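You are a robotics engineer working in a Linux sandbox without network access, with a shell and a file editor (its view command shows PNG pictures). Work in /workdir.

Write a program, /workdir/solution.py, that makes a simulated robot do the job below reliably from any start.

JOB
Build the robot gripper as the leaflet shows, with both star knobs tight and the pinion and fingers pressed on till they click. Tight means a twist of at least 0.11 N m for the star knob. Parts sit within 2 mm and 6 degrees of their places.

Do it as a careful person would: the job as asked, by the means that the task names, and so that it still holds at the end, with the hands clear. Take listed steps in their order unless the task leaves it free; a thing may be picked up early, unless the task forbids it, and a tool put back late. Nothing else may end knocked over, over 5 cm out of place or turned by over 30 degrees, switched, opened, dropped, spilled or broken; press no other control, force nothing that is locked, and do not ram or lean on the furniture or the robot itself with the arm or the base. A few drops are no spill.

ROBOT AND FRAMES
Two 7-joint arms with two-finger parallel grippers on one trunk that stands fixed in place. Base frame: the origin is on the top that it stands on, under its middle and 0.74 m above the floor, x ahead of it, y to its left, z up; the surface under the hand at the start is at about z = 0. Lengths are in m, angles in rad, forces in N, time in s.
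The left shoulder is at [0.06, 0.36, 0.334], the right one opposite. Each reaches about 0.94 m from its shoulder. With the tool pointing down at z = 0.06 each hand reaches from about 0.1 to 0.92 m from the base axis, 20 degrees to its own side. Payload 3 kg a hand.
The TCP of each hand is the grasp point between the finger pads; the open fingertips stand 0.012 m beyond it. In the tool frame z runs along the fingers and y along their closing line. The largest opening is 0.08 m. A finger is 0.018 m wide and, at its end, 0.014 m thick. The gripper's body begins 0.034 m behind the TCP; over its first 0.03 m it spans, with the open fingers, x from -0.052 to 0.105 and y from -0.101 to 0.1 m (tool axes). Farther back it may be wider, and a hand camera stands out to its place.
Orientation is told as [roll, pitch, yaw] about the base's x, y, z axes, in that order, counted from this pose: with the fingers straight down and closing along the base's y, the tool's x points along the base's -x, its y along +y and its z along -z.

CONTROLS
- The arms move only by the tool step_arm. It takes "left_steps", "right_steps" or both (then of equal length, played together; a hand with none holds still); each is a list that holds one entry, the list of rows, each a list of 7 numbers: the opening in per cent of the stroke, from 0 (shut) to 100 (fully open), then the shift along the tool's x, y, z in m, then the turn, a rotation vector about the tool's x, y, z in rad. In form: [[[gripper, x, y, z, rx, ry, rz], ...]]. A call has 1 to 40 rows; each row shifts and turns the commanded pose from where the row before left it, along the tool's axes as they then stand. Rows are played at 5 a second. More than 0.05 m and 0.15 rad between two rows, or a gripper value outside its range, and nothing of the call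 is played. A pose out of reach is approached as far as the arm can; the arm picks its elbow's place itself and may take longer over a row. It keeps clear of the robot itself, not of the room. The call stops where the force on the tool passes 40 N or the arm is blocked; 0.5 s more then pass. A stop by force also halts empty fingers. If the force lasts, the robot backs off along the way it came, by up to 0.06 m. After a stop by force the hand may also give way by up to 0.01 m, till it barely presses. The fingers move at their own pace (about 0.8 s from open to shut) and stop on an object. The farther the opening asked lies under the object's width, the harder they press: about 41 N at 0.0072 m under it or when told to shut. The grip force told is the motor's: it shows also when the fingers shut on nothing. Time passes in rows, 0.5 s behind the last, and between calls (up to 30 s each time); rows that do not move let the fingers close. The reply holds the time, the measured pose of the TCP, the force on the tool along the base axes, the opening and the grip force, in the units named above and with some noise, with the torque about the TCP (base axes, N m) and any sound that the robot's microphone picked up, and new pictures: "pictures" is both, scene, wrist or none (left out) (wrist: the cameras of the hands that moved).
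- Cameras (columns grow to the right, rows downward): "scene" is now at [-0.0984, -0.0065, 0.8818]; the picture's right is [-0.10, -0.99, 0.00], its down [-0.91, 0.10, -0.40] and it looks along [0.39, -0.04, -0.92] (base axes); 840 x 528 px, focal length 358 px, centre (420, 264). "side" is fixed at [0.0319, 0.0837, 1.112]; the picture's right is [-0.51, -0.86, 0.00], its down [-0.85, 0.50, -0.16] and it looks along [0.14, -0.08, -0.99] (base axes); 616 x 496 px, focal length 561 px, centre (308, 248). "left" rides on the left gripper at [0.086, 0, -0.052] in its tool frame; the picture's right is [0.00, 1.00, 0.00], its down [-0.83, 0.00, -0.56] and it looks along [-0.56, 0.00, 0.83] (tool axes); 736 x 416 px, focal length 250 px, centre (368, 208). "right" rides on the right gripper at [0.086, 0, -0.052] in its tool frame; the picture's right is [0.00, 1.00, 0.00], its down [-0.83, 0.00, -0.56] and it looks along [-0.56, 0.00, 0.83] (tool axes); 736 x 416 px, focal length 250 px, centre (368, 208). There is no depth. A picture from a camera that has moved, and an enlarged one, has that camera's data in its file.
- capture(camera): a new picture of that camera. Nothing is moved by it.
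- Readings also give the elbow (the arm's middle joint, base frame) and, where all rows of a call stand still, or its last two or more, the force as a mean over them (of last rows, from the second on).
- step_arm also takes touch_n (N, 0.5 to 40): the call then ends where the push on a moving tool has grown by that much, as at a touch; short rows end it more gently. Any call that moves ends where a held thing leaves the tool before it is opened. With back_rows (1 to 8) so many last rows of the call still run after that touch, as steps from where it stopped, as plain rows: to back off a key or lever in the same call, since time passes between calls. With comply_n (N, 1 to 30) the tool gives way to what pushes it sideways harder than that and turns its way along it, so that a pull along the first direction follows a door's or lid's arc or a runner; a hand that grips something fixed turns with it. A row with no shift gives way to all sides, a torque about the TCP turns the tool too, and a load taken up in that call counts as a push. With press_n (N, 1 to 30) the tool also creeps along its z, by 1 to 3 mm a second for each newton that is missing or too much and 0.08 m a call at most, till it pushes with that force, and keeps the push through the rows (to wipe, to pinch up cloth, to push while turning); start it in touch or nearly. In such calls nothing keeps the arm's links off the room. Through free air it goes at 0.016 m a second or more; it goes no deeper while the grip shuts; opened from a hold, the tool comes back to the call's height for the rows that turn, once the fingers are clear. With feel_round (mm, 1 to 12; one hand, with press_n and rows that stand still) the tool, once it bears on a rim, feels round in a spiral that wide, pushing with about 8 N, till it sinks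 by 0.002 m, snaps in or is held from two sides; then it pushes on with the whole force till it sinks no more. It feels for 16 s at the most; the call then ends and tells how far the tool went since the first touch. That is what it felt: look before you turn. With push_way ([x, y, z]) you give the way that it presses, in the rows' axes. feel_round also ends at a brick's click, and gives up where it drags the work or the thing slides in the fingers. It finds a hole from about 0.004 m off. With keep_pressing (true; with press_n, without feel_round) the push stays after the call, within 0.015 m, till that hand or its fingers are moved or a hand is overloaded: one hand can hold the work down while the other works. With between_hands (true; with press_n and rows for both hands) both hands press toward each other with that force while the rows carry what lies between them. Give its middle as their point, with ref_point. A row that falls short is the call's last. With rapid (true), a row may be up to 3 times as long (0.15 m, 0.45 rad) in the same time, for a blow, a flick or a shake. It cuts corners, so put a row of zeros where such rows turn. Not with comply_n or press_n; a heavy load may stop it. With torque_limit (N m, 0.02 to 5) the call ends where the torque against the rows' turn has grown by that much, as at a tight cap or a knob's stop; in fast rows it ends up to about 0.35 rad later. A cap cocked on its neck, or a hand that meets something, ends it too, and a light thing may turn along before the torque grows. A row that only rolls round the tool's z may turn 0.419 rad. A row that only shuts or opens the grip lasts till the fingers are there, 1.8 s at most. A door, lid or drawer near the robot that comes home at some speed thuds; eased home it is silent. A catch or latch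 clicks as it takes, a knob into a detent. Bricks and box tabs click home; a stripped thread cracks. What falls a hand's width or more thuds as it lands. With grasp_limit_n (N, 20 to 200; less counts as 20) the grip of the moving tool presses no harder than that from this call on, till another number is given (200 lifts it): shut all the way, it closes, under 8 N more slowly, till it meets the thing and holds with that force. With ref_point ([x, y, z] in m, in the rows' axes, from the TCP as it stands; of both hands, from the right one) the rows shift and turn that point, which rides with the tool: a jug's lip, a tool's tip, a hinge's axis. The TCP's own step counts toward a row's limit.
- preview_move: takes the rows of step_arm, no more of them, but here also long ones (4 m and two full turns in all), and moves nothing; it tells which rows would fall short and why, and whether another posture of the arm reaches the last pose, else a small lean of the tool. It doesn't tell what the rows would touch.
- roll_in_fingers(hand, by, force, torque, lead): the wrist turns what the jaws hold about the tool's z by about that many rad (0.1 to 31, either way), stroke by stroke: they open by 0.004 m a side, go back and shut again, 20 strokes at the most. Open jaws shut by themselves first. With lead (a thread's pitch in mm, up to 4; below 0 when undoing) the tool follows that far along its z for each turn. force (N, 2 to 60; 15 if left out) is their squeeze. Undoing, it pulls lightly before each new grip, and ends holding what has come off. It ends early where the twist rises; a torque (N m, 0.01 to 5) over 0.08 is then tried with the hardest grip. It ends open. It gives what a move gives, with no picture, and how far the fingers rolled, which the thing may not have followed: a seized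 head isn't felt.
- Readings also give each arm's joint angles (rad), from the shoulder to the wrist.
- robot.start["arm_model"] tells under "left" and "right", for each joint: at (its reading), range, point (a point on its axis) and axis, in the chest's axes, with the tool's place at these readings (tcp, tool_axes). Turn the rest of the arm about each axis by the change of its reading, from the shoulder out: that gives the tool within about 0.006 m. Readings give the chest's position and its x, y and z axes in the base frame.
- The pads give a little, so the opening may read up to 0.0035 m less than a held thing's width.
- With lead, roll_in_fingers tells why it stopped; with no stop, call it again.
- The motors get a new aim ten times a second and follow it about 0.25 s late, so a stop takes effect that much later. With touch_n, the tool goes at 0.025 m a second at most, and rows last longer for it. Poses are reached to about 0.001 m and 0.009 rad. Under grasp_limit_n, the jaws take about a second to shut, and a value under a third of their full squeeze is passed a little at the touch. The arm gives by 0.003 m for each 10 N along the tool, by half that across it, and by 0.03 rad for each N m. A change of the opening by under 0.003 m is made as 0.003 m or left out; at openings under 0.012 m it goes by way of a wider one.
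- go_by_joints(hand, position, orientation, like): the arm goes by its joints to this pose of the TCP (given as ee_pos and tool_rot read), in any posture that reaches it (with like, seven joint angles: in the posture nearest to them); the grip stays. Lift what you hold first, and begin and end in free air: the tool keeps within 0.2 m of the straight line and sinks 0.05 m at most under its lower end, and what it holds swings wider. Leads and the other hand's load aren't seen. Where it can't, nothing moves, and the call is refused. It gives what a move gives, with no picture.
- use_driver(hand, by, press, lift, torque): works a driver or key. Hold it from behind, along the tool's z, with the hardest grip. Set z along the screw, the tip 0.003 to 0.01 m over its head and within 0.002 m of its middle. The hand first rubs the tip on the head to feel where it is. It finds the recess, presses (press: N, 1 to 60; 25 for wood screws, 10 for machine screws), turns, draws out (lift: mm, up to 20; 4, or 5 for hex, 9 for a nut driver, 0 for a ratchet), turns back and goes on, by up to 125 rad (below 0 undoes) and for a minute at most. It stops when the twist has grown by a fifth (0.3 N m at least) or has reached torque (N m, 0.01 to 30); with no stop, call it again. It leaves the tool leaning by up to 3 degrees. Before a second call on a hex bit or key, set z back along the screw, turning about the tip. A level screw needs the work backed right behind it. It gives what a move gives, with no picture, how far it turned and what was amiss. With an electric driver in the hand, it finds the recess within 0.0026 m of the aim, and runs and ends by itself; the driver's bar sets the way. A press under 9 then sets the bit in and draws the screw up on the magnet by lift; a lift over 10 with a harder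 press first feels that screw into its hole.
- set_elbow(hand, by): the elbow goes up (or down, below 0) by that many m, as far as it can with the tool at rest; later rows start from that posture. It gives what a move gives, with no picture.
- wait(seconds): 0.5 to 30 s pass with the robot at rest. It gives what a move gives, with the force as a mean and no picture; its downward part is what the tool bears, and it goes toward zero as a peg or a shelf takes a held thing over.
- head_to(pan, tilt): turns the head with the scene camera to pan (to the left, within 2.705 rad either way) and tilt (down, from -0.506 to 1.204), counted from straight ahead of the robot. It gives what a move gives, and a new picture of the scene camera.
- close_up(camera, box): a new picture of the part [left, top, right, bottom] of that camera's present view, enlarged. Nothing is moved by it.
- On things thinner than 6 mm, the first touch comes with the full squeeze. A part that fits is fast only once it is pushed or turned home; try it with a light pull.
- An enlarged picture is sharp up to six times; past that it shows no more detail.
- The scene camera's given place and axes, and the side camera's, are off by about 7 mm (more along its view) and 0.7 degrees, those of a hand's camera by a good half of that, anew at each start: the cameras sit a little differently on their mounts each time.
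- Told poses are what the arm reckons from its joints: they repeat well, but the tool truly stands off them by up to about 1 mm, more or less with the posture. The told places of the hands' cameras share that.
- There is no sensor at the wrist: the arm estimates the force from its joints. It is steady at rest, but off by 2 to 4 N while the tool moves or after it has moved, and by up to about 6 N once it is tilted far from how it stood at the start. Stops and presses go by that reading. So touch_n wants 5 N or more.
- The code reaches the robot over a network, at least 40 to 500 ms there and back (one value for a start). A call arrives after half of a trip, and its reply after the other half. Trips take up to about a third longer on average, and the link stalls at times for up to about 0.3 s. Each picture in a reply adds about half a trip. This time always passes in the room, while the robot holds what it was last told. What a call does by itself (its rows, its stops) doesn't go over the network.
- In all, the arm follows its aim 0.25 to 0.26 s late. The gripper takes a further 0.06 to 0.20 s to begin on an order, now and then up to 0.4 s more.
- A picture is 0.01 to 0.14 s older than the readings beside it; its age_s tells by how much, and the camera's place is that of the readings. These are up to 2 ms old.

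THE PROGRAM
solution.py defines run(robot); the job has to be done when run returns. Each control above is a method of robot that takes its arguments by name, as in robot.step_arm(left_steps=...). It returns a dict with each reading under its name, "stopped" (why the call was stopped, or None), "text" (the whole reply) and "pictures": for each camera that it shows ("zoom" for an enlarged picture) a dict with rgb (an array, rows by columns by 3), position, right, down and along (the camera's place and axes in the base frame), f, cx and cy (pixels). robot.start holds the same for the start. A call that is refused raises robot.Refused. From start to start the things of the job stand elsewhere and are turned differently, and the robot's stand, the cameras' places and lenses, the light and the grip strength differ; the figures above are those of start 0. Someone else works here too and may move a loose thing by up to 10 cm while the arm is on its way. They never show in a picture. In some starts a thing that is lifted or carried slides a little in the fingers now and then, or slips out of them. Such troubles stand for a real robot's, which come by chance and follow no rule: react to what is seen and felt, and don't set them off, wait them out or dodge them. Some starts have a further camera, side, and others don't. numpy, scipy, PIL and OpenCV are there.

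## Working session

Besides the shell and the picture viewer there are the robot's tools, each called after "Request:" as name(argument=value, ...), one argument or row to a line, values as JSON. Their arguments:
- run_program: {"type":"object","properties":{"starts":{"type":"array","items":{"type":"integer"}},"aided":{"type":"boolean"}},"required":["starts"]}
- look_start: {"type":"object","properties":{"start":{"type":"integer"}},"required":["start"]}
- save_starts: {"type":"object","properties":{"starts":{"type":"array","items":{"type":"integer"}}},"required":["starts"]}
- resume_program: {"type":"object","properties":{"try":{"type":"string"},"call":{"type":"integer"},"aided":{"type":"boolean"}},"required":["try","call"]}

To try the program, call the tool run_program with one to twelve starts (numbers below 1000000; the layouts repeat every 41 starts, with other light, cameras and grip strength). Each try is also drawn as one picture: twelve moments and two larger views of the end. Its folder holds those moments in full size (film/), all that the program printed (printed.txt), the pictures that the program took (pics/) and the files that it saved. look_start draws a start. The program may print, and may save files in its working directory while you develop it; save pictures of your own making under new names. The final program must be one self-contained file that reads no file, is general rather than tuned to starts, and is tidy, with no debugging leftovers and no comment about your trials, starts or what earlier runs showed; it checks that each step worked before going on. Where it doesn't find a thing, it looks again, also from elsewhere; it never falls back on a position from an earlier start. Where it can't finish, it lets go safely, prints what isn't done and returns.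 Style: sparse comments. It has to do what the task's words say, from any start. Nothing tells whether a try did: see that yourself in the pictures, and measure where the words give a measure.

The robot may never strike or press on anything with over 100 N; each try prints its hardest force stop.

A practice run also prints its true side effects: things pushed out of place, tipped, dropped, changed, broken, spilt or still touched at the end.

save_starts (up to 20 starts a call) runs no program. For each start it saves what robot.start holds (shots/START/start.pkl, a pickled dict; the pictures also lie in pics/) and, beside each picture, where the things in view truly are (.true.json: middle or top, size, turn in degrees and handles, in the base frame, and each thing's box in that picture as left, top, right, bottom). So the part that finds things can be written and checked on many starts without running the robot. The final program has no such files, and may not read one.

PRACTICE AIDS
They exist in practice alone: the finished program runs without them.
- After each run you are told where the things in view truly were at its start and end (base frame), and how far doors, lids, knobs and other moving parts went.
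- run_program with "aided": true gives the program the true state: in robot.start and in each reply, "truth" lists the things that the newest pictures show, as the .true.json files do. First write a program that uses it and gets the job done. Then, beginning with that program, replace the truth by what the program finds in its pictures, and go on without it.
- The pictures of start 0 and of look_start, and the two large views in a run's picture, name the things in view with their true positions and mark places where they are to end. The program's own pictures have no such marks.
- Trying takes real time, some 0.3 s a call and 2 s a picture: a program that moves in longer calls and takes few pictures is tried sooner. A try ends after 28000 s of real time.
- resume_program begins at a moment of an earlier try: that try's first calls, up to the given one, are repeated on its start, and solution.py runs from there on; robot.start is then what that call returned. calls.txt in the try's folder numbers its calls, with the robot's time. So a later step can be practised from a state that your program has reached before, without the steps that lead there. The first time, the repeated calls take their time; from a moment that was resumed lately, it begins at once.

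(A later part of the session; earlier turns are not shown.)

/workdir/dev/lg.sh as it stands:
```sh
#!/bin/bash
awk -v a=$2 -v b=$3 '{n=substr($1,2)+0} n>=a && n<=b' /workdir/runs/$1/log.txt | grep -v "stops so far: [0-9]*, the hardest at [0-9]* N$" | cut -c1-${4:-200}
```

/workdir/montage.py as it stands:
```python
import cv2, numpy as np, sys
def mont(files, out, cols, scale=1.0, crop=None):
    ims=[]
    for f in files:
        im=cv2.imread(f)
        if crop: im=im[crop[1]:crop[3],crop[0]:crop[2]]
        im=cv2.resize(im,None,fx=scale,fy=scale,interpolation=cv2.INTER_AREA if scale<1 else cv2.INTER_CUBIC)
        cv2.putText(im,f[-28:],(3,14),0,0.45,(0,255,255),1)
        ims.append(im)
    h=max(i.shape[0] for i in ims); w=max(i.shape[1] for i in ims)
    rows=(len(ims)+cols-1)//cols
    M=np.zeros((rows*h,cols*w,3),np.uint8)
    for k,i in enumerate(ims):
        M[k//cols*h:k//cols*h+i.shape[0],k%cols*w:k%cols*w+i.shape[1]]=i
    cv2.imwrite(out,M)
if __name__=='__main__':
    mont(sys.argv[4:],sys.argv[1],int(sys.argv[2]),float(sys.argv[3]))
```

```bash
cd /workdir && dev/lg.sh 034_start79 18 110 230 | head -120
```

```text
[20 t47]    swing right [-0.02 -0.33  0.37 -2.6  -1.41  2.5   1.08] miss 0.01 0.8 
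[21 t50]    swing right [ 0.63 -0.21  0.76 -2.85 -2.81  3.6   1.35] miss 0.031 0.5 
[22 t50] identify body right [np.float64(0.48)] [  2.9 -12.5   0.4] up [0. 0. 1.] z -0.9
[23 t51]    swing right [ 0.41 -0.09  0.6  -2.81 -2.81  3.67  1.05] miss 0.064 0.5 
[24 t52]    swing right [ 0.65 -0.23  0.67 -2.89 -2.81  3.6   0.75] miss 0.04 0.3 
[26 t54]    swing right [ 0.3  -0.08  0.83 -2.57 -2.81  3.67  0.64] miss 0.008 0.3 
[27 t58]    swing right [-0.19 -0.27  1.31 -2.76 -2.6   3.66 -2.25] miss 0.044 0.1 
[29 t60]    swing right [-0.19 -0.24  1.39 -2.72 -2.65  3.66 -2.65] miss 0.049 0.3 
[30 t60]   calibration view 0.6 [-4.   0.1 -7.   3.1 -2.2  0.1]
[30 t60]   calibration view 0.54 [-5.5 -3.2 -7.6 -5.5 -3.3  0.7]
[30 t60]   calibration view 0.63 [ 5.  -8.9 -7.5  5.3  9.2  0.7]
[30 t60]   calibration view 0.67 [ 6.3 -5.5 -7.4 -0.9 10.4  0.9]
[30 t60]   mount [-0.03 -2.09 -9.91 -5.24 -0.65  4.83] residual 0.245
[30 t60]   calibration view 0.6 [ 0.1  0.2  0.4  4.9  3.2 -0.4]
[30 t60]   calibration view 0.54 [ 0.1 -0.3 -0.1 -6.1  2.2  0.2]
[30 t60]   calibration view 0.63 [-0.  -0.2 -0.3  3.4  3.7  0.2]
[30 t60]   calibration view 0.67 [-0.3  0.3 -0.1  0.1  4.8  0.4]
[30 t60]   mount [-0.04 -2.08 -9.9  -5.18 -0.62  4.78] residual 0.245
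[30 t60]   calibration view 0.6 [ 0.1  0.2  0.4  5.   3.1 -0.3]
[30 t60]   calibration view 0.54 [ 0.1 -0.3 -0.1 -6.2  2.2  0.3]
[30 t60]   calibration view 0.63 [-0.  -0.2 -0.3  3.4  3.8  0.2]
[30 t60]   calibration view 0.67 [-0.3  0.3 -0.1  0.1  4.8  0.4]
[30 t60]   mount [-0.04 -2.11 -9.91 -5.32 -0.65  4.82] residual 0.246
[31 t60] identify body right [np.float64(0.74), np.float64(0.62)] [-0.6 -1.  -0.3] up [0. 0. 1.] z -0.3
[31 t60] site [ 0.101 -0.169  0.03 ] 1.26 None
[31 t60]   shift body 270 254 4 [np.float64(8.8), np.float64(9.1), np.float64(9.2), np.float64(6.4), np.float64(9.2)]
[32 t75]    rows 2 miss [ 0.4  0.   0.  -0.   0.   2.2] F [-1.2 -1.9 -0.7] w 0.068
[33 t78]    swing right [ 0.27 -0.23  0.86 -2.77 -1.38  2.83 -2.57] miss 0.023 0.5 
[34 t80]    swing right [ 0.73 -0.24  0.32 -2.82 -0.07  2.   -2.55] miss 0.006 0.7 
[35 t81]    swing right [ 0.9  -0.16  0.47 -2.95  0.14  2.18 -2.4 ] miss 0.007 0.6 
[36 t81] identify body right [np.float64(0.67), np.float64(0.54)] [-0.5 -0.3  0.8] up [0. 0. 1.] z 0.6
[37 t85]    rows 13 miss [-0.1 -0.1  0.2  3.9  2.9 -0.1] F [-2.7 -0.5  0.5] w 0.068
[38 t85]   low 0.28 [-0.6  0.5  0.   0.   0.  -5.2] joint [-0.   0.4  0.2  0.   0.   2.8]
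[39 t87]    rows 2 miss [-0.5  0.   0.5  1.9  2.9 -0.1] F [-0.3 -1.6  1.1] w 0.0559
[40 t87]   shut body 0.0559 0.42 [-0.1 -0.   0.   0.   0.  -9.9] hold [ 4.   0.6 -1.5 -2.7  3.4 -4.8]
[41 t88]       > step_arm {} stopped in row 3 (right hand): the held thing left the tool; the commanded pose is now the measured one
[41 t88]    rows 3 miss [-0.8 -0.5  0.2 -3.5  1.9  0.7] F [-1.2 -0.8 -1.7] w 0.0233
[41 t88] TROUBLE Lost('the body slipped out of the right hand') 
[42 t90]    rows 2 miss [ 0.2 -0.1 -0.   0.   0.   0. ] F [-1.2 -1.  -0.9] w 0.0315
[42 t90] search body [ 0.1  -0.17  0.  ]
[43 t93]    swing right [ 0.09 -0.31  0.24 -2.65  0.08  1.79 -0.8 ] miss 0.043 0.1 
[44 t96]    swing right [-0.7  -0.45  0.   -2.35  0.    1.4   0.8 ] miss 0.039 0.4 
[45 t97]   seen body 0.34 [ 0.054 -0.157  0.029] up [0. 0. 1.] -97
[52 t97] site [ 0.054 -0.157  0.029] -1.7 None
[52 t97]   shift body 270 261 5 [np.float64(9.3), np.float64(9.6), np.float64(6.8), np.float64(9.7), np.float64(9.8)]
[53 t115]    rows 2 miss [ 0.2  0.6 -0.1  1.3  1.1 -0.6] F [-0.4  1.2 -1.3] w 0.0685
[54 t125]    swing right [ 0.23 -0.32  0.02 -2.66 -0.01  1.83  0.73] miss 0.007 0.4 
[55 t127]    swing right [ 1.13 -0.18  0.07 -2.97 -0.    2.25  0.65] miss 0.041 0.6 
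[56 t128]    swing right [ 1.16 -0.2   0.45 -2.96  0.2   2.34  0.75] miss 0.014 0.7 
[57 t128] identify body right [np.float64(0.19), np.float64(0.18), np.float64(0.16)] [-12.3   2.2   0.3] up [0. 0. 1.] z -1.0
[57 t128] TROUBLE Lost("the body isn't where it was") 
[57 t128] search body [ 0.054 -0.157  0.   ]
[58 t132]    swing right [ 0.41 -0.18  0.44 -2.86  0.04  1.88  0.68] miss 0.016 0.3 
[59 t134]    swing right [-0.33 -0.16  0.42 -2.76 -0.13  1.42  0.62] miss 0.018 0.5 
[60 t136]    swing right [-1.07 -0.15  0.4  -2.66 -0.3   0.96  0.56] miss 0.052 0.6 
[61 t138]    swing right [-0.7  -0.45  0.   -2.35  0.    1.4   0.8 ] miss 0.021 0.7 
[62 t141]    swing left [ 0.27  0.41 -0.86 -2.29  0.62  1.51 -1.2 ] miss 0.042 0.8 
[63 t143]    swing left [-0.14  1.28 -1.74 -2.23  1.23  1.62 -1.6 ] miss 0.072 0.5 
[66 t146]    swing left [ 0.29  0.38 -0.86 -2.29  0.6   1.54 -1.19] miss 0.036 1.8 
[67 t149]    swing left [ 0.7  -0.45  0.   -2.35  0.    1.4  -0.8 ] miss 0.009 1.0 
[68 t150]   seen body 0.35 [ 0.053 -0.157  0.029] up [0. 0. 1.] -98
[75 t150] site [ 0.053 -0.157  0.029] -1.71 None
[75 t150]   shift body 270 269 5 [np.float64(9.3), np.float64(9.6), np.float64(6.8), np.float64(9.7), np.float64(9.8)]
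[76 t175]    swing right [ 0.22 -0.32  0.03 -2.66 -0.    1.83  0.73] miss 0.005 0.3 
[77 t177]    swing right [ 1.12 -0.18  0.08 -2.97  0.    2.25  0.66] miss 0.025 0.6 
[78 t179]    swing right [ 1.15 -0.2   0.46 -2.96  0.2   2.34  0.75] miss 0.004 0.3 
[79 t179] identify body right [np.float64(0.19), np.float64(0.15), np.float64(0.16)] [-12.1   2.    0.8] up [0. 0. 1.] z -0.5
[79 t179] TROUBLE Lost("the body isn't where it was") 
[79 t179] search body [ 0.053 -0.157  0.   ]
[80 t183]    swing right [ 0.41 -0.18  0.44 -2.86  0.04  1.88  0.68] miss 0.011 0.5 
[81 t185]    swing right [-0.33 -0.17  0.42 -2.76 -0.13  1.42  0.62] miss 0.004 0.6 
[82 t187]    swing right [-1.07 -0.15  0.4  -2.66 -0.3   0.96  0.56] miss 0.047 0.4 
[83 t188]    swing right [-0.7  -0.45  0.   -2.35  0.    1.4   0.8 ] miss 0.019 0.6 
[84 t190]    swing left [ 0.28  0.41 -0.87 -2.29  0.62  1.51 -1.2 ] miss 0.04 0.4 
[85 t193]    swing left [-0.14  1.27 -1.74 -2.23  1.23  1.62 -1.6 ] miss 0.07 0.6 
[88 t197]    swing left [ 0.29  0.38 -0.86 -2.29  0.59  1.54 -1.19] miss 0.038 0.9 
[89 t199]    swing left [ 0.7  -0.45  0.   -2.35  0.    1.4  -0.8 ] miss 0.007 1.2 
[90 t200]   seen body 0.35 [ 0.037 -0.154  0.029] up [0. 0. 1.] 83
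[97 t200] site [ 0.037 -0.154  0.029] 1.44 None
[97 t200]   shift body 270 271 5 [np.float64(10.6), np.float64(10.9), np.float64(8.1), np.float64(11.0), np.float64(11.1)]
[97 t200] TROUBLE Trouble('the right arm finds no free way') 
[97 t200] site [ 0.037 -0.154  0.029] 1.44 None
[97 t200]   shift body 270 267 4 [np.float64(11.1), np.float64(11.1), np.float64(11.3), np.float64(8.6), np.float64(11.4)]
[98 t239]    swing right [ 0.06 -0.23  0.18 -2.6  -1.41  2.42  0.73] miss 0.016 0.4 
[99 t242]    swing right [ 0.8   0.    0.38 -2.85 -2.81  3.45  0.65] miss 0.145 0.4 
[100 t243]    swing right [ 1.04 -0.14  0.46 -2.92 -2.64  3.24  0.35] miss 0.021 0.6 
[101 t243] identify body right [np.float64(0.15), np.float64(0.14)] [ 4.1 -3.8  0.9] up [0. 0. 1.] z -0.4
[101 t243] TROUBLE Lost("the body isn't where it was") 
[101 t243] search body [ 0.037 -0.154  0.   ]
[102 t245]    swing right [ 1.04 -0.24 -0.01 -2.85 -2.79  3.44  0.05] miss 0.056 0.5 
[103 t248]    swing right [ 0.2  -0.34 -0.03 -2.6  -1.42  2.42  0.45] miss 0.012 1.1 
[104 t251]    swing right [-0.7  -0.45  0.   -2.35  0.    1.4   0.8 ] miss 0.021 0.3 
[105 t253]    swing left [ 0.8  -0.28 -0.29 -2.52 -0.11  1.11 -0.37] miss 0.012 0.6 
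[106 t255]    swing left [ 0.31  0.53 -1.02 -2.38  0.58  1.34 -1.01] miss 0.039 0.4 
[107 t257]    swing left [-0.18  1.34 -1.76 -2.23  1.27  1.56 -1.65] miss 0.079 0.4 
```

```bash
cd /workdir && ls runs/034_start79/s00[3-6]*.jpg; python montage.py v/m.png 2 1.0 runs/034_start79/s0036_see_body.jpg runs/034_start79/s0040_shut_body.jpg runs/034_start79/s0057_see_body.jpg runs/034_start79/s0079_see_body.jpg; grep -h "slipped out" runs/03[0-4]*/log.txt | sed 's/.*Lost(.the //; s/ slipped.*//' | sort | uniq -c; grep -c "slipped out" runs/03[0-4]*/log.txt | tr '\n' ' '; echo; grep -h "^\[.*  shut " runs/03[1-4]*/log.txt | awk '{print $4}' | sort | uniq -c
```

```text
runs/034_start79/s0031_see_body.jpg
runs/034_start79/s0036_see_body.jpg
runs/034_start79/s0038_low_body.jpg
runs/034_start79/s0040_shut_body.jpg
runs/034_start79/s0057_see_body.jpg
      5 body
      1 cover
     12 finger
      2 knob
      5 rack
      2 servo
      1 spacer
runs/030_start42/log.txt:0 runs/030_start44/log.txt:0 runs/030_start45/log.txt:0 runs/030_start49/log.txt:1 runs/030_start51/log.txt:0 runs/030_start52/log.txt:0 runs/030_start53/log.txt:0 runs/030_start54/log.txt:0 runs/031_start43/log.txt:1 runs/031_start45/log.txt:1 runs/031_start47/log.txt:0 runs/031_start48/log.txt:1 runs/031_start52/log.txt:4 runs/031_start53/log.txt:0 runs/031_start62/log.txt:0 runs/031_start64/log.txt:0 runs/031_start65/log.txt:2 runs/031_start71/log.txt:0 runs/031_start81/log.txt:2 runs/031_start85/log.txt:0 runs/032_start55/log.txt:2 runs/032_start56/log.txt:0 runs/032_start57/log.txt:0 runs/032_start58/log.txt:1 runs/032_start59/log.txt:0 runs/032_start60/log.txt:0 runs/032_start61/log.txt:0 runs/032_start63/log.txt:3 runs/032_start68/log.txt:0 runs/032_start69/log.txt:0 runs/032_start70/log.txt:0 runs/032_start72/log.txt:2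 runs/033_start58/log.txt:0 runs/034_start105/log.txt:3 runs/034_start106/log.txt:0 runs/034_start110/log.txt:0 runs/034_start126/log.txt:2 runs/034_start73/log.txt:2 runs/034_start74/log.txt:0 runs/034_start75/log.txt:0 runs/034_start76/log.txt:0 runs/034_start77/log.txt:0 runs/034_start78/log.txt:0 runs/034_start79/log.txt:1 runs/034_start80/log.txt:0 
     48 body
     41 cover
    144 finger
    145 knob
     47 pinion
    192 rack
     58 servo
     71 spacer
     56 tip
```

View /workdir/v/m.png

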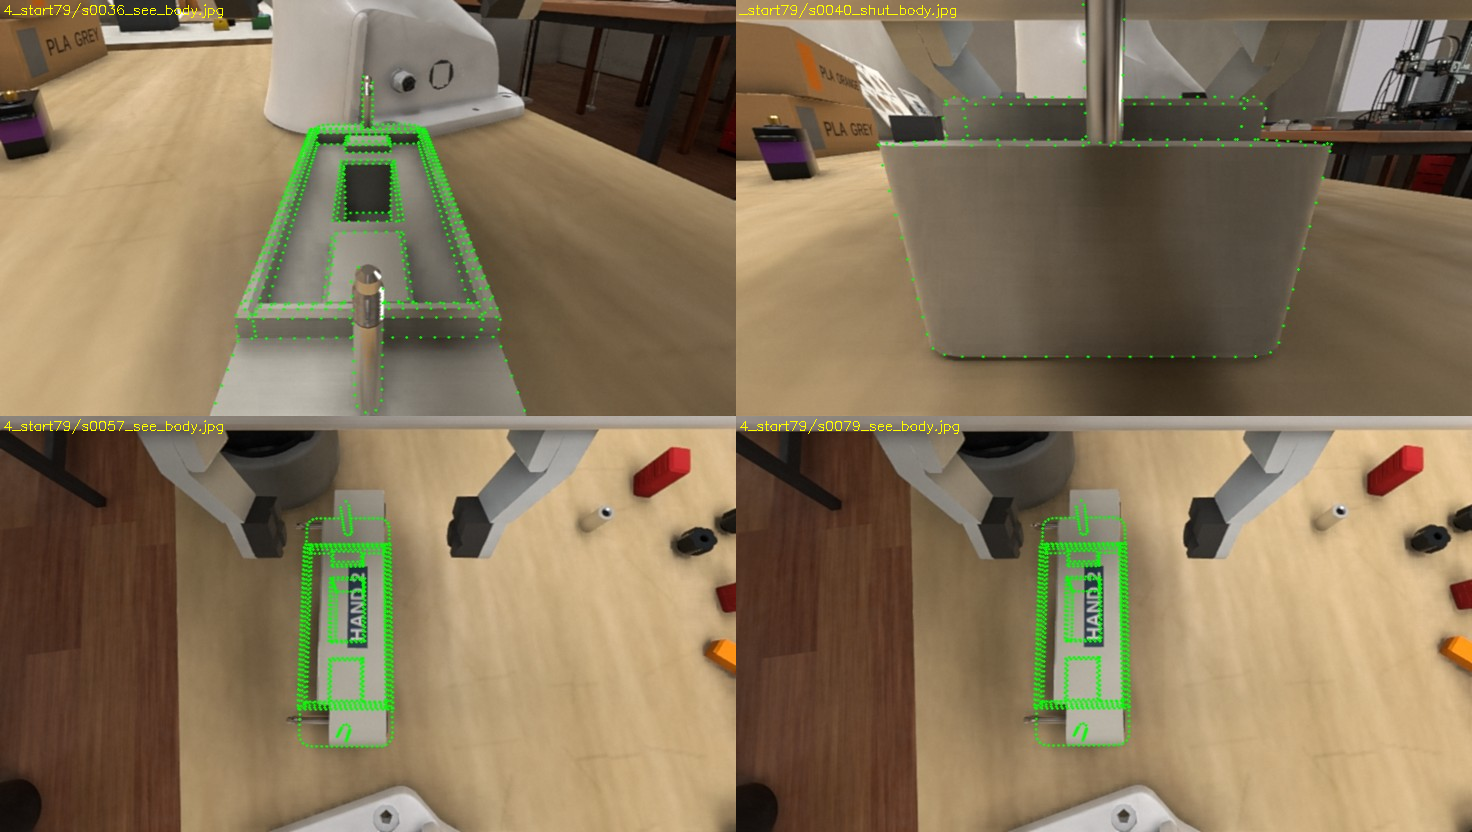

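```bash
cd /workdir && for f in $(grep -l "body slipped" runs/0[23]*/log.txt); do echo == $f; grep -B7 -A14 "body slipped" $f | grep -v "swing\|stops so far: [0-9]*, the hardest at [0-9]* N$" | cut -c1-170 | grep -v "rows 2 miss" | head -14; done | head -90
```

```text
== runs/032_start55/log.txt
[43 t125] identify body right [np.float64(0.7), np.float64(0.6)] [-0.3  0.3 -0.1] up [0. 0. 1.] z -0.3
[44 t131]    rows 18 miss [ 0.3 -0.1 -0.1 -3.  -0.   0. ] F [0.1 0.3 0.6] w 0.0679
[45 t131]   low 0.5 [ 0.3 -0.4  0.   0.   0.   0.4] joint [ 0.2 -0.2 -0.2  0.   0.   3.2]
[47 t134]   shut body 0.0557 0.53 [ 0.   0.3  0.   0.   0.  -3.2] hold [-0.4  0.6 -0.3  4.1  0.5 -1.5]
[48 t137]       > step_arm {} stopped in row 4 (right hand): the held thing left the tool; the commanded pose is now the measured one
[48 t137]    rows 4 miss [ 8.   0.5  4.1  3.  -0.  -2. ] F [ 2.   0.6 -0.2] w 0.0
[48 t137] TROUBLE Lost('the body slipped out of the right hand') 
[49 t138] search body [ 0.284 -0.204  0.   ]
[53 t145]   seen body 0.54 [ 0.257 -0.259  0.029] up [0. 0. 1.] -116
[55 t145] site [ 0.257 -0.259  0.029] -2.03 None
[55 t145]   shift body 270 250 4 [np.float64(10.4), np.float64(10.5), np.float64(10.6), np.float64(10.6), np.float64(10.7)]
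[59 t169] identify body right [np.float64(0.69), np.float64(0.59)] [0.9 0.3 0.7] up [0. 0. 1.] z -0.6
[60 t175]    rows 18 miss [0.7 0.1 0.1 0.  0.  2.8] F [ 2.2  2.3 -0.4] w 0.0679
[61 t175]   low 0.53 [ 0.  -0.1  0.   0.   0.   0.5] joint [ 0.  -0.1 -0.   0.   0.   0.2]
== runs/034_start105/log.txt
[31 t88]    rows 13 miss [ 0.2 -0.2  0.3 -0.5  1.8 -2. ] F [1.7 1.7 1.1] w 0.068
[32 t88]   low 0.71 [-0.1 -0.1  0.   0.   0.  -0. ] joint [-0.1 -0.1 -0.1  0.   0.  -0.8]
[34 t90]   shut body 0.0558 0.71 [-0.   0.2  0.   0.   0.  -2.4] hold [-0.1  0.   0.2 -1.1  1.7 -3.4]
[35 t93]    rows 3 miss [ 0.5  0.3  0.  -0.  -0.2 -0. ] F [ 1.7  0.7 -2.7] w 0.0558
[36 t96]       > go_by_joints {'hand': 'right'} stopped (right hand): the held thing left the tool; the commanded pose is now the measured one
[36 t96] TROUBLE Lost('the body slipped out of the right hand') 
[37 t98] search body [0.36 0.16 0.  ]
[40 t102]   seen body 0.61 [0.363 0.16  0.029] up [0. 0. 1.] -90
[40 t102]   seen body 0.38 [0.328 0.737 0.029] up [0. 0. 1.] -89
[47 t116] identify body left [np.float64(0.64)] [-0.6 -3.2  2.4] up [0. 0. 1.] z 1.1
== runs/034_start126/log.txt
[31 t81] identify body left [np.float64(0.71), np.float64(0.59)] [-0.3  0.   0.1] up [0. 0. 1.] z -0.0
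[32 t85]    rows 13 miss [-0.  -0.1 -0.   2.   0.   1.2] F [1.5 0.9 0.5] w 0.0681
[33 t85]   low 0.62 [ 0.2 -0.1  0.   0.   0.   0.7] joint [ 0.1 -0.1 -0.1  0.   0.  -0.3]
[35 t87]   shut body 0.0559 0.62 [-0.1 -0.3  0.   0.   0.  -1.7] hold [ 0.2 -0.   0.5  1.2  2.  -2.9]
[36 t89]       > step_arm {} stopped in row 3 (left hand): the held thing left the tool; the commanded pose is now the measured one
[36 t89]    rows 3 miss [ 0.1 -0.   1.2  3.  -2.  -0.7] F [-1.1  1.8 -1.5] w 0.0
[36 t89] TROUBLE Lost('the body slipped out of the left hand') 
[37 t91] search body [0.32  0.104 0.   ]
[40 t94]   seen body 0.6 [0.314 0.121 0.029] up [0. 0. 1.] -50
[41 t94]   seen body 0.66 [0.315 0.121 0.029] up [0. 0. 1.] -50
[42 t94]   seen body 0.67 [0.315 0.121 0.029] up [0. 0. 1.] -50
[42 t94] site [0.315 0.121 0.029] -0.87 5.6
[42 t94]   shift body 270 270 7 [np.float64(5.0), np.float64(5.0), np.float64(5.4), np.float64(5.1), np.float64(5.3)]
[45 t114] identify body left [np.float64(0.64), np.float64(0.55)] [-0.2 -0.3  1.3] up [0. 0. 1.] z -0.0
== runs/034_start79/log.txt
[36 t81] identify body right [np.float64(0.67), np.float64(0.54)] [-0.5 -0.3  0.8] up [0. 0. 1.] z 0.6
[37 t85]    rows 13 miss [-0.1 -0.1  0.2  3.9  2.9 -0.1] F [-2.7 -0.5  0.5] w 0.068
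[38 t85]   low 0.28 [-0.6  0.5  0.   0.   0.  -5.2] joint [-0.   0.4  0.2  0.   0.   2.8]
[40 t87]   shut body 0.0559 0.42 [-0.1 -0.   0.   0.   0.  -9.9] hold [ 4.   0.6 -1.5 -2.7  3.4 -4.8]
[41 t88]       > step_arm {} stopped in row 3 (right hand): the held thing left the tool; the commanded pose is now the measured one
[41 t88]    rows 3 miss [-0.8 -0.5  0.2 -3.5  1.9  0.7] F [-1.2 -0.8 -1.7] w 0.0233
[41 t88] TROUBLE Lost('the body slipped out of the right hand') 
[42 t90] search body [ 0.1  -0.17  0.  ]
[45 t97]   seen body 0.34 [ 0.054 -0.157  0.029] up [0. 0. 1.] -97
[52 t97] site [ 0.054 -0.157  0.029] -1.7 None
[52 t97]   shift body 270 261 5 [np.float64(9.3), np.float64(9.6), np.float64(6.8), np.float64(9.7), np.float64(9.8)]
[57 t128] identify body right [np.float64(0.19), np.float64(0.18), np.float64(0.16)] [-12.3   2.2   0.3] up [0. 0. 1.] z -1.0
[57 t128] TROUBLE Lost("the body isn't where it was") 
[57 t128] search body [ 0.054 -0.157  0.   ]
```

```bash
cd /workdir && for s in 74 76; do echo "=== $s"; grep -n "##\|TROUBLE\|DROP\|take off\|stray\|sight\|  shift\|  member\|seen" runs/034_start$s/log.txt | sed 's/^[0-9]*://; s/np.float64//g' | cut -c1-150 | awk '{n=substr($1,2)+0} n>60' | head -75; done
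```

```text
=== 74
[75 t179] ## fitting a servo
[97 t218]   member servo 0.42 [-0.4  0.1 -0.1  0.   0.  -4.7]
[97 t218] ## fitting a pinion
[120 t253]   member pinion 0.6 [   0.9   -0.4    4.     0.     0.  2385.1]
[132 t273]   member pinion 0.61 [   0.1   -0.5    2.9    0.     0.  2370.5]
[132 t273] ## fitting a rack
[150 t301]   member rack 0.56 [-0.2 -0.2 -0.2  0.   0.   0.8]
[150 t301] ## fitting a rack
[162 t327] DROP rack [-17.   -3.5 116. ]
[164 t329] TROUBLE Lost('the rack was dropped') 
[167 t332]   sight rack 0.48 [1174, 162]
[169 t337]   sight rack 0.46 [956]
[169 t337]   stray 1174 956 gap 3.5 [-35.9  21.8  34.2]
[169 t337]   stray 162 956 gap 219.5 [  3.2 -34.6 108.2]
[268 t481] TROUBLE Trouble('no rack is to be seen') 
[273 t489]   sight rack 0.47 [1553]
[275 t493]   sight rack 0.5 [1132]
[275 t493]   stray 1553 1132 gap 1.5 [-35.8  20.   41.9]
[280 t507] take off rack [-37.6  16.9  50.9] 45.2 got 0.0 miss [ 0.6 -0.2  1.5]
[284 t511]   sight rack 0.18 [809, 577]
[286 t516]   sight rack 0.17 [1768, 1152]
[286 t516]   stray 809 1768 gap 66.7 [ -6.8 -13.9   3.6]
[286 t516]   stray 809 1152 gap 1.2 [-21.9  29.7   6.6]
[286 t516]   stray 577 1768 gap 1.3 [  0.7 -38.5  41.6]
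[286 t516]   stray 577 1152 gap 7.5 [-12.6 -10.  106.6]
[289 t524] take off rack [  1.3 -38.5  41.6] 69.6 got 0.0716 miss [ 0.2  0.2 -7.3]
[296 t537]   seen rack 0.52 [0.199 0.14  0.018] up [0. 0. 1.] 63
[317 t581]   member rack 0.51 [  3.   -0.2 -10.2   0.    0.   11.2]
[320 t589]   member rack 0.62 [  2.   -0.1 -10.5   0.    0.    2.9]
[322 t596]   member rack 0.24 [-4.7  1.2  3.   0.   0.  -0.7]
[322 t596] TROUBLE Lost("the rack isn't in its seat") 
[326 t604]   shift rack 470 245 19 [(15.5), (14.4), (14.9), (16.0), (14.7)]
[329 t618] TROUBLE Lost("the rack isn't where it was") 
[331 t621]   sight rack 0.51 [1148]
[333 t625]   sight rack 0.49 [1161, 47]
[333 t625]   stray 1148 1161 gap 6.0 [-13.3  47.8  13.8]
[333 t625]   stray 1148 47 gap 220.5 [ -9.   -8.3 108.8]
[341 t632]   seen rack 0.34 [0.34  0.248 0.009] up [ 0.289  0.    -0.957] -108
[341 t632]   shift rack 468 209 6 [(14.4), (15.0), (16.0), (14.2), (15.1)]
[347 t654] TROUBLE Trouble("the jaws didn't get hold of the rack") 
[350 t656]   shift rack 468 171 5 [(14.4), (14.9), (16.1), (14.4), (15.1)]
[353 t670] TROUBLE Trouble('something is in the way next to the rack') 
[355 t672]   shift rack 468 240 5 [(13.0), (13.4), (13.7), (13.7), (14.5)]
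[357 t681] TROUBLE Lost("the rack isn't where it was") 
[359 t683]   sight rack 0.51 [1329]
[361 t687]   sight rack 0.5 [1177]
[361 t687]   stray 1329 1177 gap 6.4 [-16.8  50.1  10.5]
[367 t694]   seen rack 0.36 [0.339 0.262 0.018] up [0. 0. 1.] 64
[369 t694]   shift rack 516 140 5 [(2.5), (2.6), (2.5), (2.7), (2.5)]
[371 t704] TROUBLE Lost("the rack isn't where it was") 
[374 t707]   sight rack 0.52 [1320]
[376 t712]   sight rack 0.49 [1162, 56]
[376 t712]   stray 1320 1162 gap 6.6 [-16.7  50.4   9.8]
[376 t712]   stray 1320 56 gap 219.6 [-10.6  -8.3 108.8]
[403 t744]   seen rack 0.37 [0.336 0.237 0.007] up [ 0. -1.  0.] -129
[405 t744]   shift rack 31 0 0 []
[407 t753]   shift rack 31 0 0 []
[407 t753]   shift spacer 170 192 5 [(1.0), (1.0), (1.0), (1.0), (1.0)]
[422 t784]   shift rack 31 0 0 []
[422 t784]   shift spacer 170 144 5 [(0.9), (0.9), (0.9), (0.9), (0.9)]
[435 t811]   shift rack 31 0 0 []
[435 t811]   shift body 270 205 3 [(5.5), (9.4), (5.8), (9.6), (5.9)]
[439 t829] TROUBLE Trouble('something is in the way next to the body') 
[441 t830]   shift rack 31 0 0 []
[441 t830]   shift body 270 204 3 [(5.6), (5.6), (9.4), (9.4), (5.9)]
[453 t858]   shift rack 31 125 5 [(10.1), (9.7), (9.5), (9.6), (9.6)]
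[458 t871] TROUBLE Trouble('something is in the way next to the rack') 
[460 t873]   shift rack 31 189 9 [(12.6), (11.3), (10.2), (12.8), (10.9)]
[463 t886] TROUBLE Trouble('something is in the way next to the rack') 
[465 t888]   shift rack 31 193 14 [(12.6), (11.2), (12.8), (10.3), (12.6)]
[480 t924]   shift rack 31 246 8 [(4.5), (4.1), (5.2), (6.3), (5.3)]
[509 t976] TROUBLE Trouble('the rack slid in the jaws') 
[533 t1014]   member rack 0.58 [ 0.3 -0.2  0.9  0.   0.   1.6]
[533 t1014] ## fitting a spacer
[551 t1044]   member spacer 0.68 [ -0.2   0.1  -0.2   0.    0.  785.4]
=== 76
[65 t169] ## fitting a servo
[76 t194] DROP servo [  5.5  12.1 102.9]
[78 t197] TROUBLE Lost('the servo was dropped') 
[81 t200]   sight servo 0.5 [1226]
[83 t204]   sight servo 0.57 [1364]
[83 t204]   stray 1226 1364 gap 1.3 [-11.5  -9.9  33.9]
[136 t272]   seen servo 0.46 [0.31  0.773 0.02 ] up [0. 0. 1.] -1
[139 t272]   shift servo 452 0 0 []
[139 t272] TROUBLE Lost('no hand gets to the servo') 
[142 t279]   sight servo 0.58 [1391]
[144 t284]   sight servo 0.57 [1287]
[144 t284]   stray 1391 1287 gap 0.6 [-11.9  -9.   32. ]
[231 t415] TROUBLE Trouble('no servo is to be seen') 
[235 t421]   sight servo 0.59 [1432]
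[240 t432]   sight servo 0.48 [938]
[240 t432]   stray 1432 938 gap 1.3 [-11.   -9.1  33. ]
[288 t497]   seen servo 0.44 [0.31  0.773 0.02 ] up [0. 0. 1.] -2
[291 t497]   shift servo 452 0 0 []
[291 t497] TROUBLE Lost('no hand gets to the servo') 
[294 t504]   sight servo 0.57 [1391]
[296 t509]   sight servo 0.58 [1299]
[296 t509]   stray 1391 1299 gap 0.8 [-12.1  -9.2  31.9]
[385 t639] TROUBLE Trouble('no servo is to be seen') 
[389 t646]   sight servo 0.59 [1438]
[394 t656]   sight servo 0.49 [942]
[394 t656]   stray 1438 942 gap 0.9 [-11.2  -9.3  32.8]
[443 t722]   seen servo 0.47 [0.31  0.772 0.02 ] up [0. 0. 1.] -1
[446 t722]   shift servo 452 0 0 []
[446 t722] TROUBLE Lost('no hand gets to the servo') 
[449 t729]   sight servo 0.57 [1385]
[451 t734]   sight servo 0.57 [1299]
[451 t734]   stray 1385 1299 gap 0.9 [-12.2  -9.3  31.8]
[540 t868] TROUBLE Trouble('no servo is to be seen') 
[544 t874]   sight servo 0.59 [1425]
[549 t885]   sight servo 0.52 [931]
[549 t885]   stray 1425 931 gap 1.6 [-11.2  -9.2  32.9]
[599 t953]   seen servo 0.49 [0.31  0.772 0.02 ] up [0. 0. 1.] -1
[602 t953]   shift servo 452 0 0 []
[602 t953] TROUBLE Lost('no hand gets to the servo') 
[605 t960]   sight servo 0.57 [1376]
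[607 t964]   sight servo 0.57 [1315]
[607 t964]   stray 1376 1315 gap 0.8 [-12.   -9.4  31.9]
[695 t1100] TROUBLE Trouble('no servo is to be seen') 
[699 t1107]   sight servo 0.59 [1432]
[704 t1117]   sight servo 0.5 [948]
[704 t1117]   stray 1432 948 gap 0.7 [-10.9  -9.4  33.8]
[753 t1184]   seen servo 0.46 [0.31  0.771 0.02 ] up [0. 0. 1.] 179
[756 t1184]   shift servo 452 0 0 []
[756 t1184] TROUBLE Lost('no hand gets to the servo') 
[759 t1192]   sight servo 0.57 [1389]
[761 t1197]   sight servo 0.57 [1291]
[761 t1197]   stray 1389 1291 gap 1.0 [-12.2  -9.3  31.9]
[852 t1333] TROUBLE Trouble('no servo is to be seen') 
[856 t1339]   sight servo 0.59 [1430]
[861 t1349]   sight servo 0.5 [937]
[861 t1349]   stray 1430 937 gap 1.1 [-11.1  -9.3  32.8]
[911 t1415]   seen servo 0.45 [0.31  0.773 0.02 ] up [0. 0. 1.] 1
[913 t1415]   shift servo 452 0 0 []
[913 t1415] TROUBLE Lost('no hand gets to the servo') 
[916 t1421]   sight servo 0.56 [1389]
[918 t1426]   sight servo 0.58 [1311]
[918 t1426]   stray 1389 1311 gap 0.8 [-12.1  -9.3  31.9]
[1008 t1562] TROUBLE Trouble('no servo is to be seen') 
[1012 t1569]   sight servo 0.59 [1424]
[1017 t1580]   sight servo 0.48 [938]
[1017 t1580]   stray 1424 938 gap 1.1 [-11.1  -9.3  32.9]
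[1067 t1650]   seen servo 0.44 [0.31  0.773 0.02 ] up [0. 0. 1.] -1
[1069 t1650]   shift servo 452 0 0 []
[1069 t1650] TROUBLE Lost('no hand gets to the servo') 
```

```bash
cd /workdir && for s in 77 78 110 105; do echo "=== $s"; grep -n "##\|TROUBLE\|DROP\|take off\|stray\|  shift\|seen" runs/034_start$s/log.txt | sed 's/^[0-9]*://; s/np.float64//g' | cut -c1-120 | awk '{n=substr($1,2)+0} n>40' | awk '/DROP|TROUBLE/{f=1} f' | head -38; done
```

```text
=== 77
[47 t132] TROUBLE Trouble('the left arm finds no free way') 
[53 t145] TROUBLE Trouble('the left arm finds no free way') 
[65 t169]   shift body 270 202 29 [(6.9), (7.1), (7.6), (7.6), (7.9)]
[90 t239] ## fitting a servo
[109 t271] ## fitting a pinion
[130 t302] ## fitting a rack
[148 t326] ## fitting a rack
[164 t359] DROP rack [ -8.9  -3.4 114.8]
[166 t361] TROUBLE Lost('the rack was dropped') 
[175 t376]   stray 1137 634 gap 5.3 [-22.6  -1.   55.1]
[180 t390] take off rack [-22.6  -2.   61.1] 20.6 got 0.0127 miss [ 0.2 -0.2  1.1]
[188 t404]   seen rack 0.49 [0.202 0.056 0.018] up [0. 0. 1.] 60
[189 t404]   seen rack 0.7 [0.202 0.057 0.018] up [0. 0. 1.] 60
[208 t432] ## fitting a spacer
[226 t458] ## fitting a spacer
[245 t485] ## fitting a cover
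[263 t513] ## fitting a knob
[269 t524] TROUBLE Trouble("the jaws didn't get hold of the knob") 
[275 t529] TROUBLE Lost("the knob isn't where it was") 
[280 t537]   stray 75 83 gap 100.1 [17.2 24.2 10.3]
[280 t537]   stray 75 154 gap 51.6 [ 0.  24.8  5.3]
[280 t537]   stray 217 83 gap 126.3 [ 34.1 131.  110.3]
[280 t537]   stray 217 154 gap 123.4 [ 26.  114.2 110.3]
[280 t537]   stray 64 83 gap 44.8 [ 52.5  60.4 110.3]
[280 t537]   stray 64 154 gap 54.1 [ 32.8  54.8 110.3]
[280 t537]   stray 62 83 gap 149.0 [ 75.8 -17.3 110.3]
[280 t537]   stray 62 154 gap 162.5 [ 48.2   2.6 110.3]
[283 t540]   seen knob 0.75 [0.308 0.008 0.007] up [-0. -0.  1.] -152
[284 t540]   seen knob 0.75 [0.308 0.008 0.007] up [-0. -0.  1.] -152
[297 t563] DROP over seat knob
[302 t568] ## tightening a knob
[371 t912] ## fitting a knob
[386 t940] DROP knob [-21.5  11.4 116.7]
[388 t942] TROUBLE Lost('the knob was dropped') 
[397 t956]   stray 77 150 gap 34.2 [51.9 12.4  5.6]
[397 t956]   stray 77 217 gap 45.6 [20.7 15.7  5.6]
[397 t956]   stray 77 170 gap 40.8 [ 16.6 -13.7  58.6]
[397 t956]   stray 165 150 gap 61.9 [25.5 11.3 43.6]
=== 78
[87 t192] DROP pinion [-16.9   4.6 101. ]
[89 t194] TROUBLE Lost('the pinion was dropped') 
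[94 t201]   stray 274 233 gap 0.3 [-12.4  11.7  39.5]
[102 t221] take off pinion [-12.3  11.9  51.5] 20.6 got 0.0081 miss [-0.  -1.2  1.8]
[111 t239]   seen pinion 0.51 [0.343 0.084 0.013] up [0.981 0.195 0.   ] 60
[112 t239]   shift pinion 185 283 8 [(7.5), (7.9), (8.1), (8.0), (8.1)]
[126 t270]   shift pinion 185 447 5 [(3.1), (3.1), (3.1), (3.4), (3.5)]
[162 t334] ## fitting a rack
[182 t364] ## fitting a rack
[182 t364]   shift rack 516 191 5 [(1.3), (1.3), (1.5), (1.6), (1.6)]
[208 t406] DROP rack [ 14.1  -8.3 114.3]
[210 t408] TROUBLE Lost('the rack was dropped') 
[215 t415]   stray 518 221 gap 10.5 [25.9 -2.5 81.9]
[307 t520] TROUBLE Trouble('no rack is to be seen') 
[315 t533]   stray 1047 188 gap 29.4 [18.1 -7.4 64.9]
[407 t638] TROUBLE Trouble('no rack is to be seen') 
[415 t653]   stray 1050 185 gap 28.6 [18.9 -7.2 65.1]
[506 t757] TROUBLE Trouble('no rack is to be seen') 
[514 t772]   stray 1050 189 gap 29.4 [18.  -7.3 63.9]
[606 t880] TROUBLE Trouble('no rack is to be seen') 
[614 t894]   stray 1046 181 gap 29.9 [18.  -7.4 64.8]
[705 t1001] TROUBLE Trouble('no rack is to be seen') 
[713 t1015]   stray 1051 189 gap 29.1 [18.5 -7.1 65.2]
[802 t1121] TROUBLE Trouble('no rack is to be seen') 
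[810 t1136]   stray 1048 187 gap 29.4 [18.3 -7.3 66.1]
[904 t1244] TROUBLE Trouble('no rack is to be seen') 
[912 t1258]   stray 1047 187 gap 30.0 [17.6 -7.3 64.8]
[1003 t1366] TROUBLE Trouble('no rack is to be seen') 
[1011 t1379]   stray 1048 190 gap 29.9 [17.8 -7.3 65. ]
[1102 t1486] TROUBLE Trouble('no rack is to be seen') 
[1110 t1500]   stray 1046 187 gap 29.6 [18.  -7.3 64.8]
[1202 t1607] TROUBLE Trouble('no rack is to be seen') 
[1210 t1621]   stray 1044 192 gap 29.2 [18.3 -7.2 64.9]
=== 110
[160 t284] DROP rack [-11.  -10.6 115.3]
[162 t286] TROUBLE Lost('the rack was dropped') 
[172 t300]   stray 518 834 gap 5.4 [ -9.8 -86.7   4. ]
[172 t300]   stray 174 834 gap 167.9 [-34.9 -86.1 109. ]
[174 t302]   seen rack 0.56 [0.376 0.121 0.007] up [ 0. -1.  0.] 106
[176 t302]   shift rack 516 129 5 [(2.3), (2.3), (2.6), (3.3), (3.7)]
[208 t359] ## fitting a rack
[208 t359]   shift rack 31 159 5 [(11.3), (10.8), (11.1), (11.3), (10.9)]
[227 t396]   shift rack 31 278 5 [(8.7), (9.5), (9.0), (8.8), (9.2)]
[239 t418]   shift rack 31 278 5 [(8.7), (9.5), (9.0), (8.8), (9.2)]
[251 t440]   shift rack 31 278 5 [(8.7), (9.5), (9.0), (8.8), (9.2)]
[263 t464]   shift rack 31 278 5 [(8.7), (9.5), (9.0), (8.8), (9.2)]
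[275 t486]   shift rack 31 278 5 [(8.7), (9.5), (9.0), (8.8), (9.2)]
[287 t509]   shift rack 31 278 5 [(8.7), (9.5), (9.0), (8.8), (9.2)]
[299 t532]   shift rack 31 278 5 [(8.7), (9.5), (9.0), (8.8), (9.2)]
[311 t555]   shift rack 31 278 5 [(8.7), (9.5), (9.0), (8.8), (9.2)]
[323 t576]   shift rack 31 278 5 [(8.7), (9.5), (9.0), (8.8), (9.2)]
[335 t598] TROUBLE Trouble('no way was found to take a rack') 
[336 t598]   shift rack 31 278 5 [(8.7), (9.5), (9.0), (8.8), (9.2)]
[348 t622]   shift rack 31 278 5 [(8.7), (9.5), (9.0), (8.8), (9.2)]
[360 t645]   shift rack 31 278 5 [(8.7), (9.5), (9.0), (8.8), (9.2)]
[372 t668]   shift rack 31 278 5 [(8.7), (9.5), (9.0), (8.8), (9.2)]
[384 t691]   shift rack 31 278 5 [(8.7), (9.5), (9.0), (8.8), (9.2)]
[396 t713]   shift rack 31 278 5 [(8.7), (9.5), (9.0), (8.8), (9.2)]
[408 t736]   shift rack 31 278 5 [(8.7), (9.5), (9.0), (8.8), (9.2)]
[420 t760]   shift rack 31 278 5 [(8.7), (9.5), (9.0), (8.8), (9.2)]
[432 t784]   shift rack 31 278 5 [(8.7), (9.5), (9.0), (8.8), (9.2)]
[444 t808]   shift rack 31 278 5 [(8.7), (9.5), (9.0), (8.8), (9.2)]
[456 t833] TROUBLE Trouble('no way was found to take a rack') 
[457 t833]   shift rack 31 278 5 [(8.7), (9.5), (9.0), (8.8), (9.2)]
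[469 t856]   shift rack 31 278 5 [(8.7), (9.5), (9.0), (8.8), (9.2)]
[481 t880]   shift rack 31 278 5 [(8.7), (9.5), (9.0), (8.8), (9.2)]
[493 t903]   shift rack 31 278 5 [(8.7), (9.5), (9.0), (8.8), (9.2)]
[505 t926]   shift rack 31 278 5 [(8.7), (9.5), (9.0), (8.8), (9.2)]
[517 t950]   shift rack 31 278 5 [(8.7), (9.5), (9.0), (8.8), (9.2)]
[529 t973]   shift rack 31 278 5 [(8.7), (9.5), (9.0), (8.8), (9.2)]
[541 t997]   shift rack 31 278 5 [(8.7), (9.5), (9.0), (8.8), (9.2)]
[553 t1021]   shift rack 31 278 5 [(8.7), (9.5), (9.0), (8.8), (9.2)]
=== 105
[84 t184] DROP pinion [ -5.2  -1.8 100.6]
[92 t196] TROUBLE Lost("the pinion isn't in its seat") 
[96 t204]   stray 362 376 gap 0.2 [-35.6 -11.6  39. ]
[105 t226] take off pinion [-35.5 -11.4  51. ] 21.1 got 0.0078 miss [-2.5  0.6 -5. ]
[114 t242]   seen pinion 0.65 [0.22  0.097 0.013] up [0.981 0.195 0.   ] 90
[115 t242]   seen pinion 0.67 [0.22  0.097 0.013] up [0.981 0.195 0.   ] 90
[115 t242]   shift pinion 185 300 4 [(8.8), (8.4), (8.0), (8.3), (9.0)]
[128 t277]   shift pinion 185 460 5 [(3.4), (3.7), (3.7), (4.7), (3.7)]
[162 t345] ## fitting a rack
[180 t377] ## fitting a rack
[180 t377]   shift rack 516 205 5 [(1.8), (1.8), (1.8), (6.8), (7.3)]
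[188 t392] TROUBLE Lost('the rack slipped out of the right hand') 
[193 t400]   seen rack 0.64 [0.113 0.175 0.007] up [ 0. -1.  0.] 48
[196 t400]   seen rack 0.67 [0.113 0.175 0.007] up [ 0. -1.  0.] 48
[199 t400]   shift rack 31 205 8 [(11.0), (11.5), (9.4), (11.5), (10.4)]
[213 t440]   shift rack 31 530 5 [(4.1), (4.1), (3.8), (3.8), (3.9)]
[243 t505] ## fitting a spacer
[246 t510] TROUBLE Lost("the spacer isn't where it was") 
[250 t515]   seen spacer 0.74 [0.469 0.161 0.009] up [0. 0. 1.] 0
[270 t549] ## fitting a spacer
[290 t584] ## fitting a cover
[304 t607] TROUBLE Trouble('the cover slid in the jaws') 
[327 t648] ## fitting a knob
[347 t682] ## tightening a knob
[412 t1019] ## fitting a knob
[429 t1058] DROP knob [  5.5  -2.9 117.4]
[431 t1060] TROUBLE Lost('the knob was dropped') 
[436 t1069]   stray 51 179 gap 140.0 [-15.8  90.3 110. ]
[436 t1069]   stray 51 72 gap 90.9 [-5.5 -4.6  5. ]
[436 t1069]   stray 51 130 gap 22.1 [ 31.5 -20.5   5. ]
[436 t1069]   stray 51 416 gap 127.2 [ 75.5 110.3 110. ]
[436 t1069]   stray 51 160 gap 140.4 [  56.7 -105.2  110. ]
[436 t1069]   stray 51 177 gap 116.1 [128.1  38.7 110. ]
[436 t1069]   stray 51 52 gap 179.7 [ 46.3 -89.9 110. ]
[436 t1069]   stray 117 179 gap 118.6 [-13.4  73.5 110. ]
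[436 t1069]   stray 117 72 gap 44.0 [-22.2  -6.4   5. ]
[436 t1069]   stray 117 130 gap 0.5 [ 4.4 -3.9 66. ]
[436 t1069]   stray 117 416 gap 130.4 [ 65.5  98.5 110. ]
```

```bash
cd /workdir && python montage.py v/m.png 3 0.7 runs/034_start74/s0167_fallen_rack.jpg runs/034_start74/s0169_fallen_rack.jpg runs/034_start74/s0284_fallen_rack.jpg runs/034_start76/s0081_fallen_servo.jpg runs/034_start76/s0083_fallen_servo.jpg $(ls runs/034_start78/*fallen_rack.jpg | head -4)
```

```text
(no output)
```

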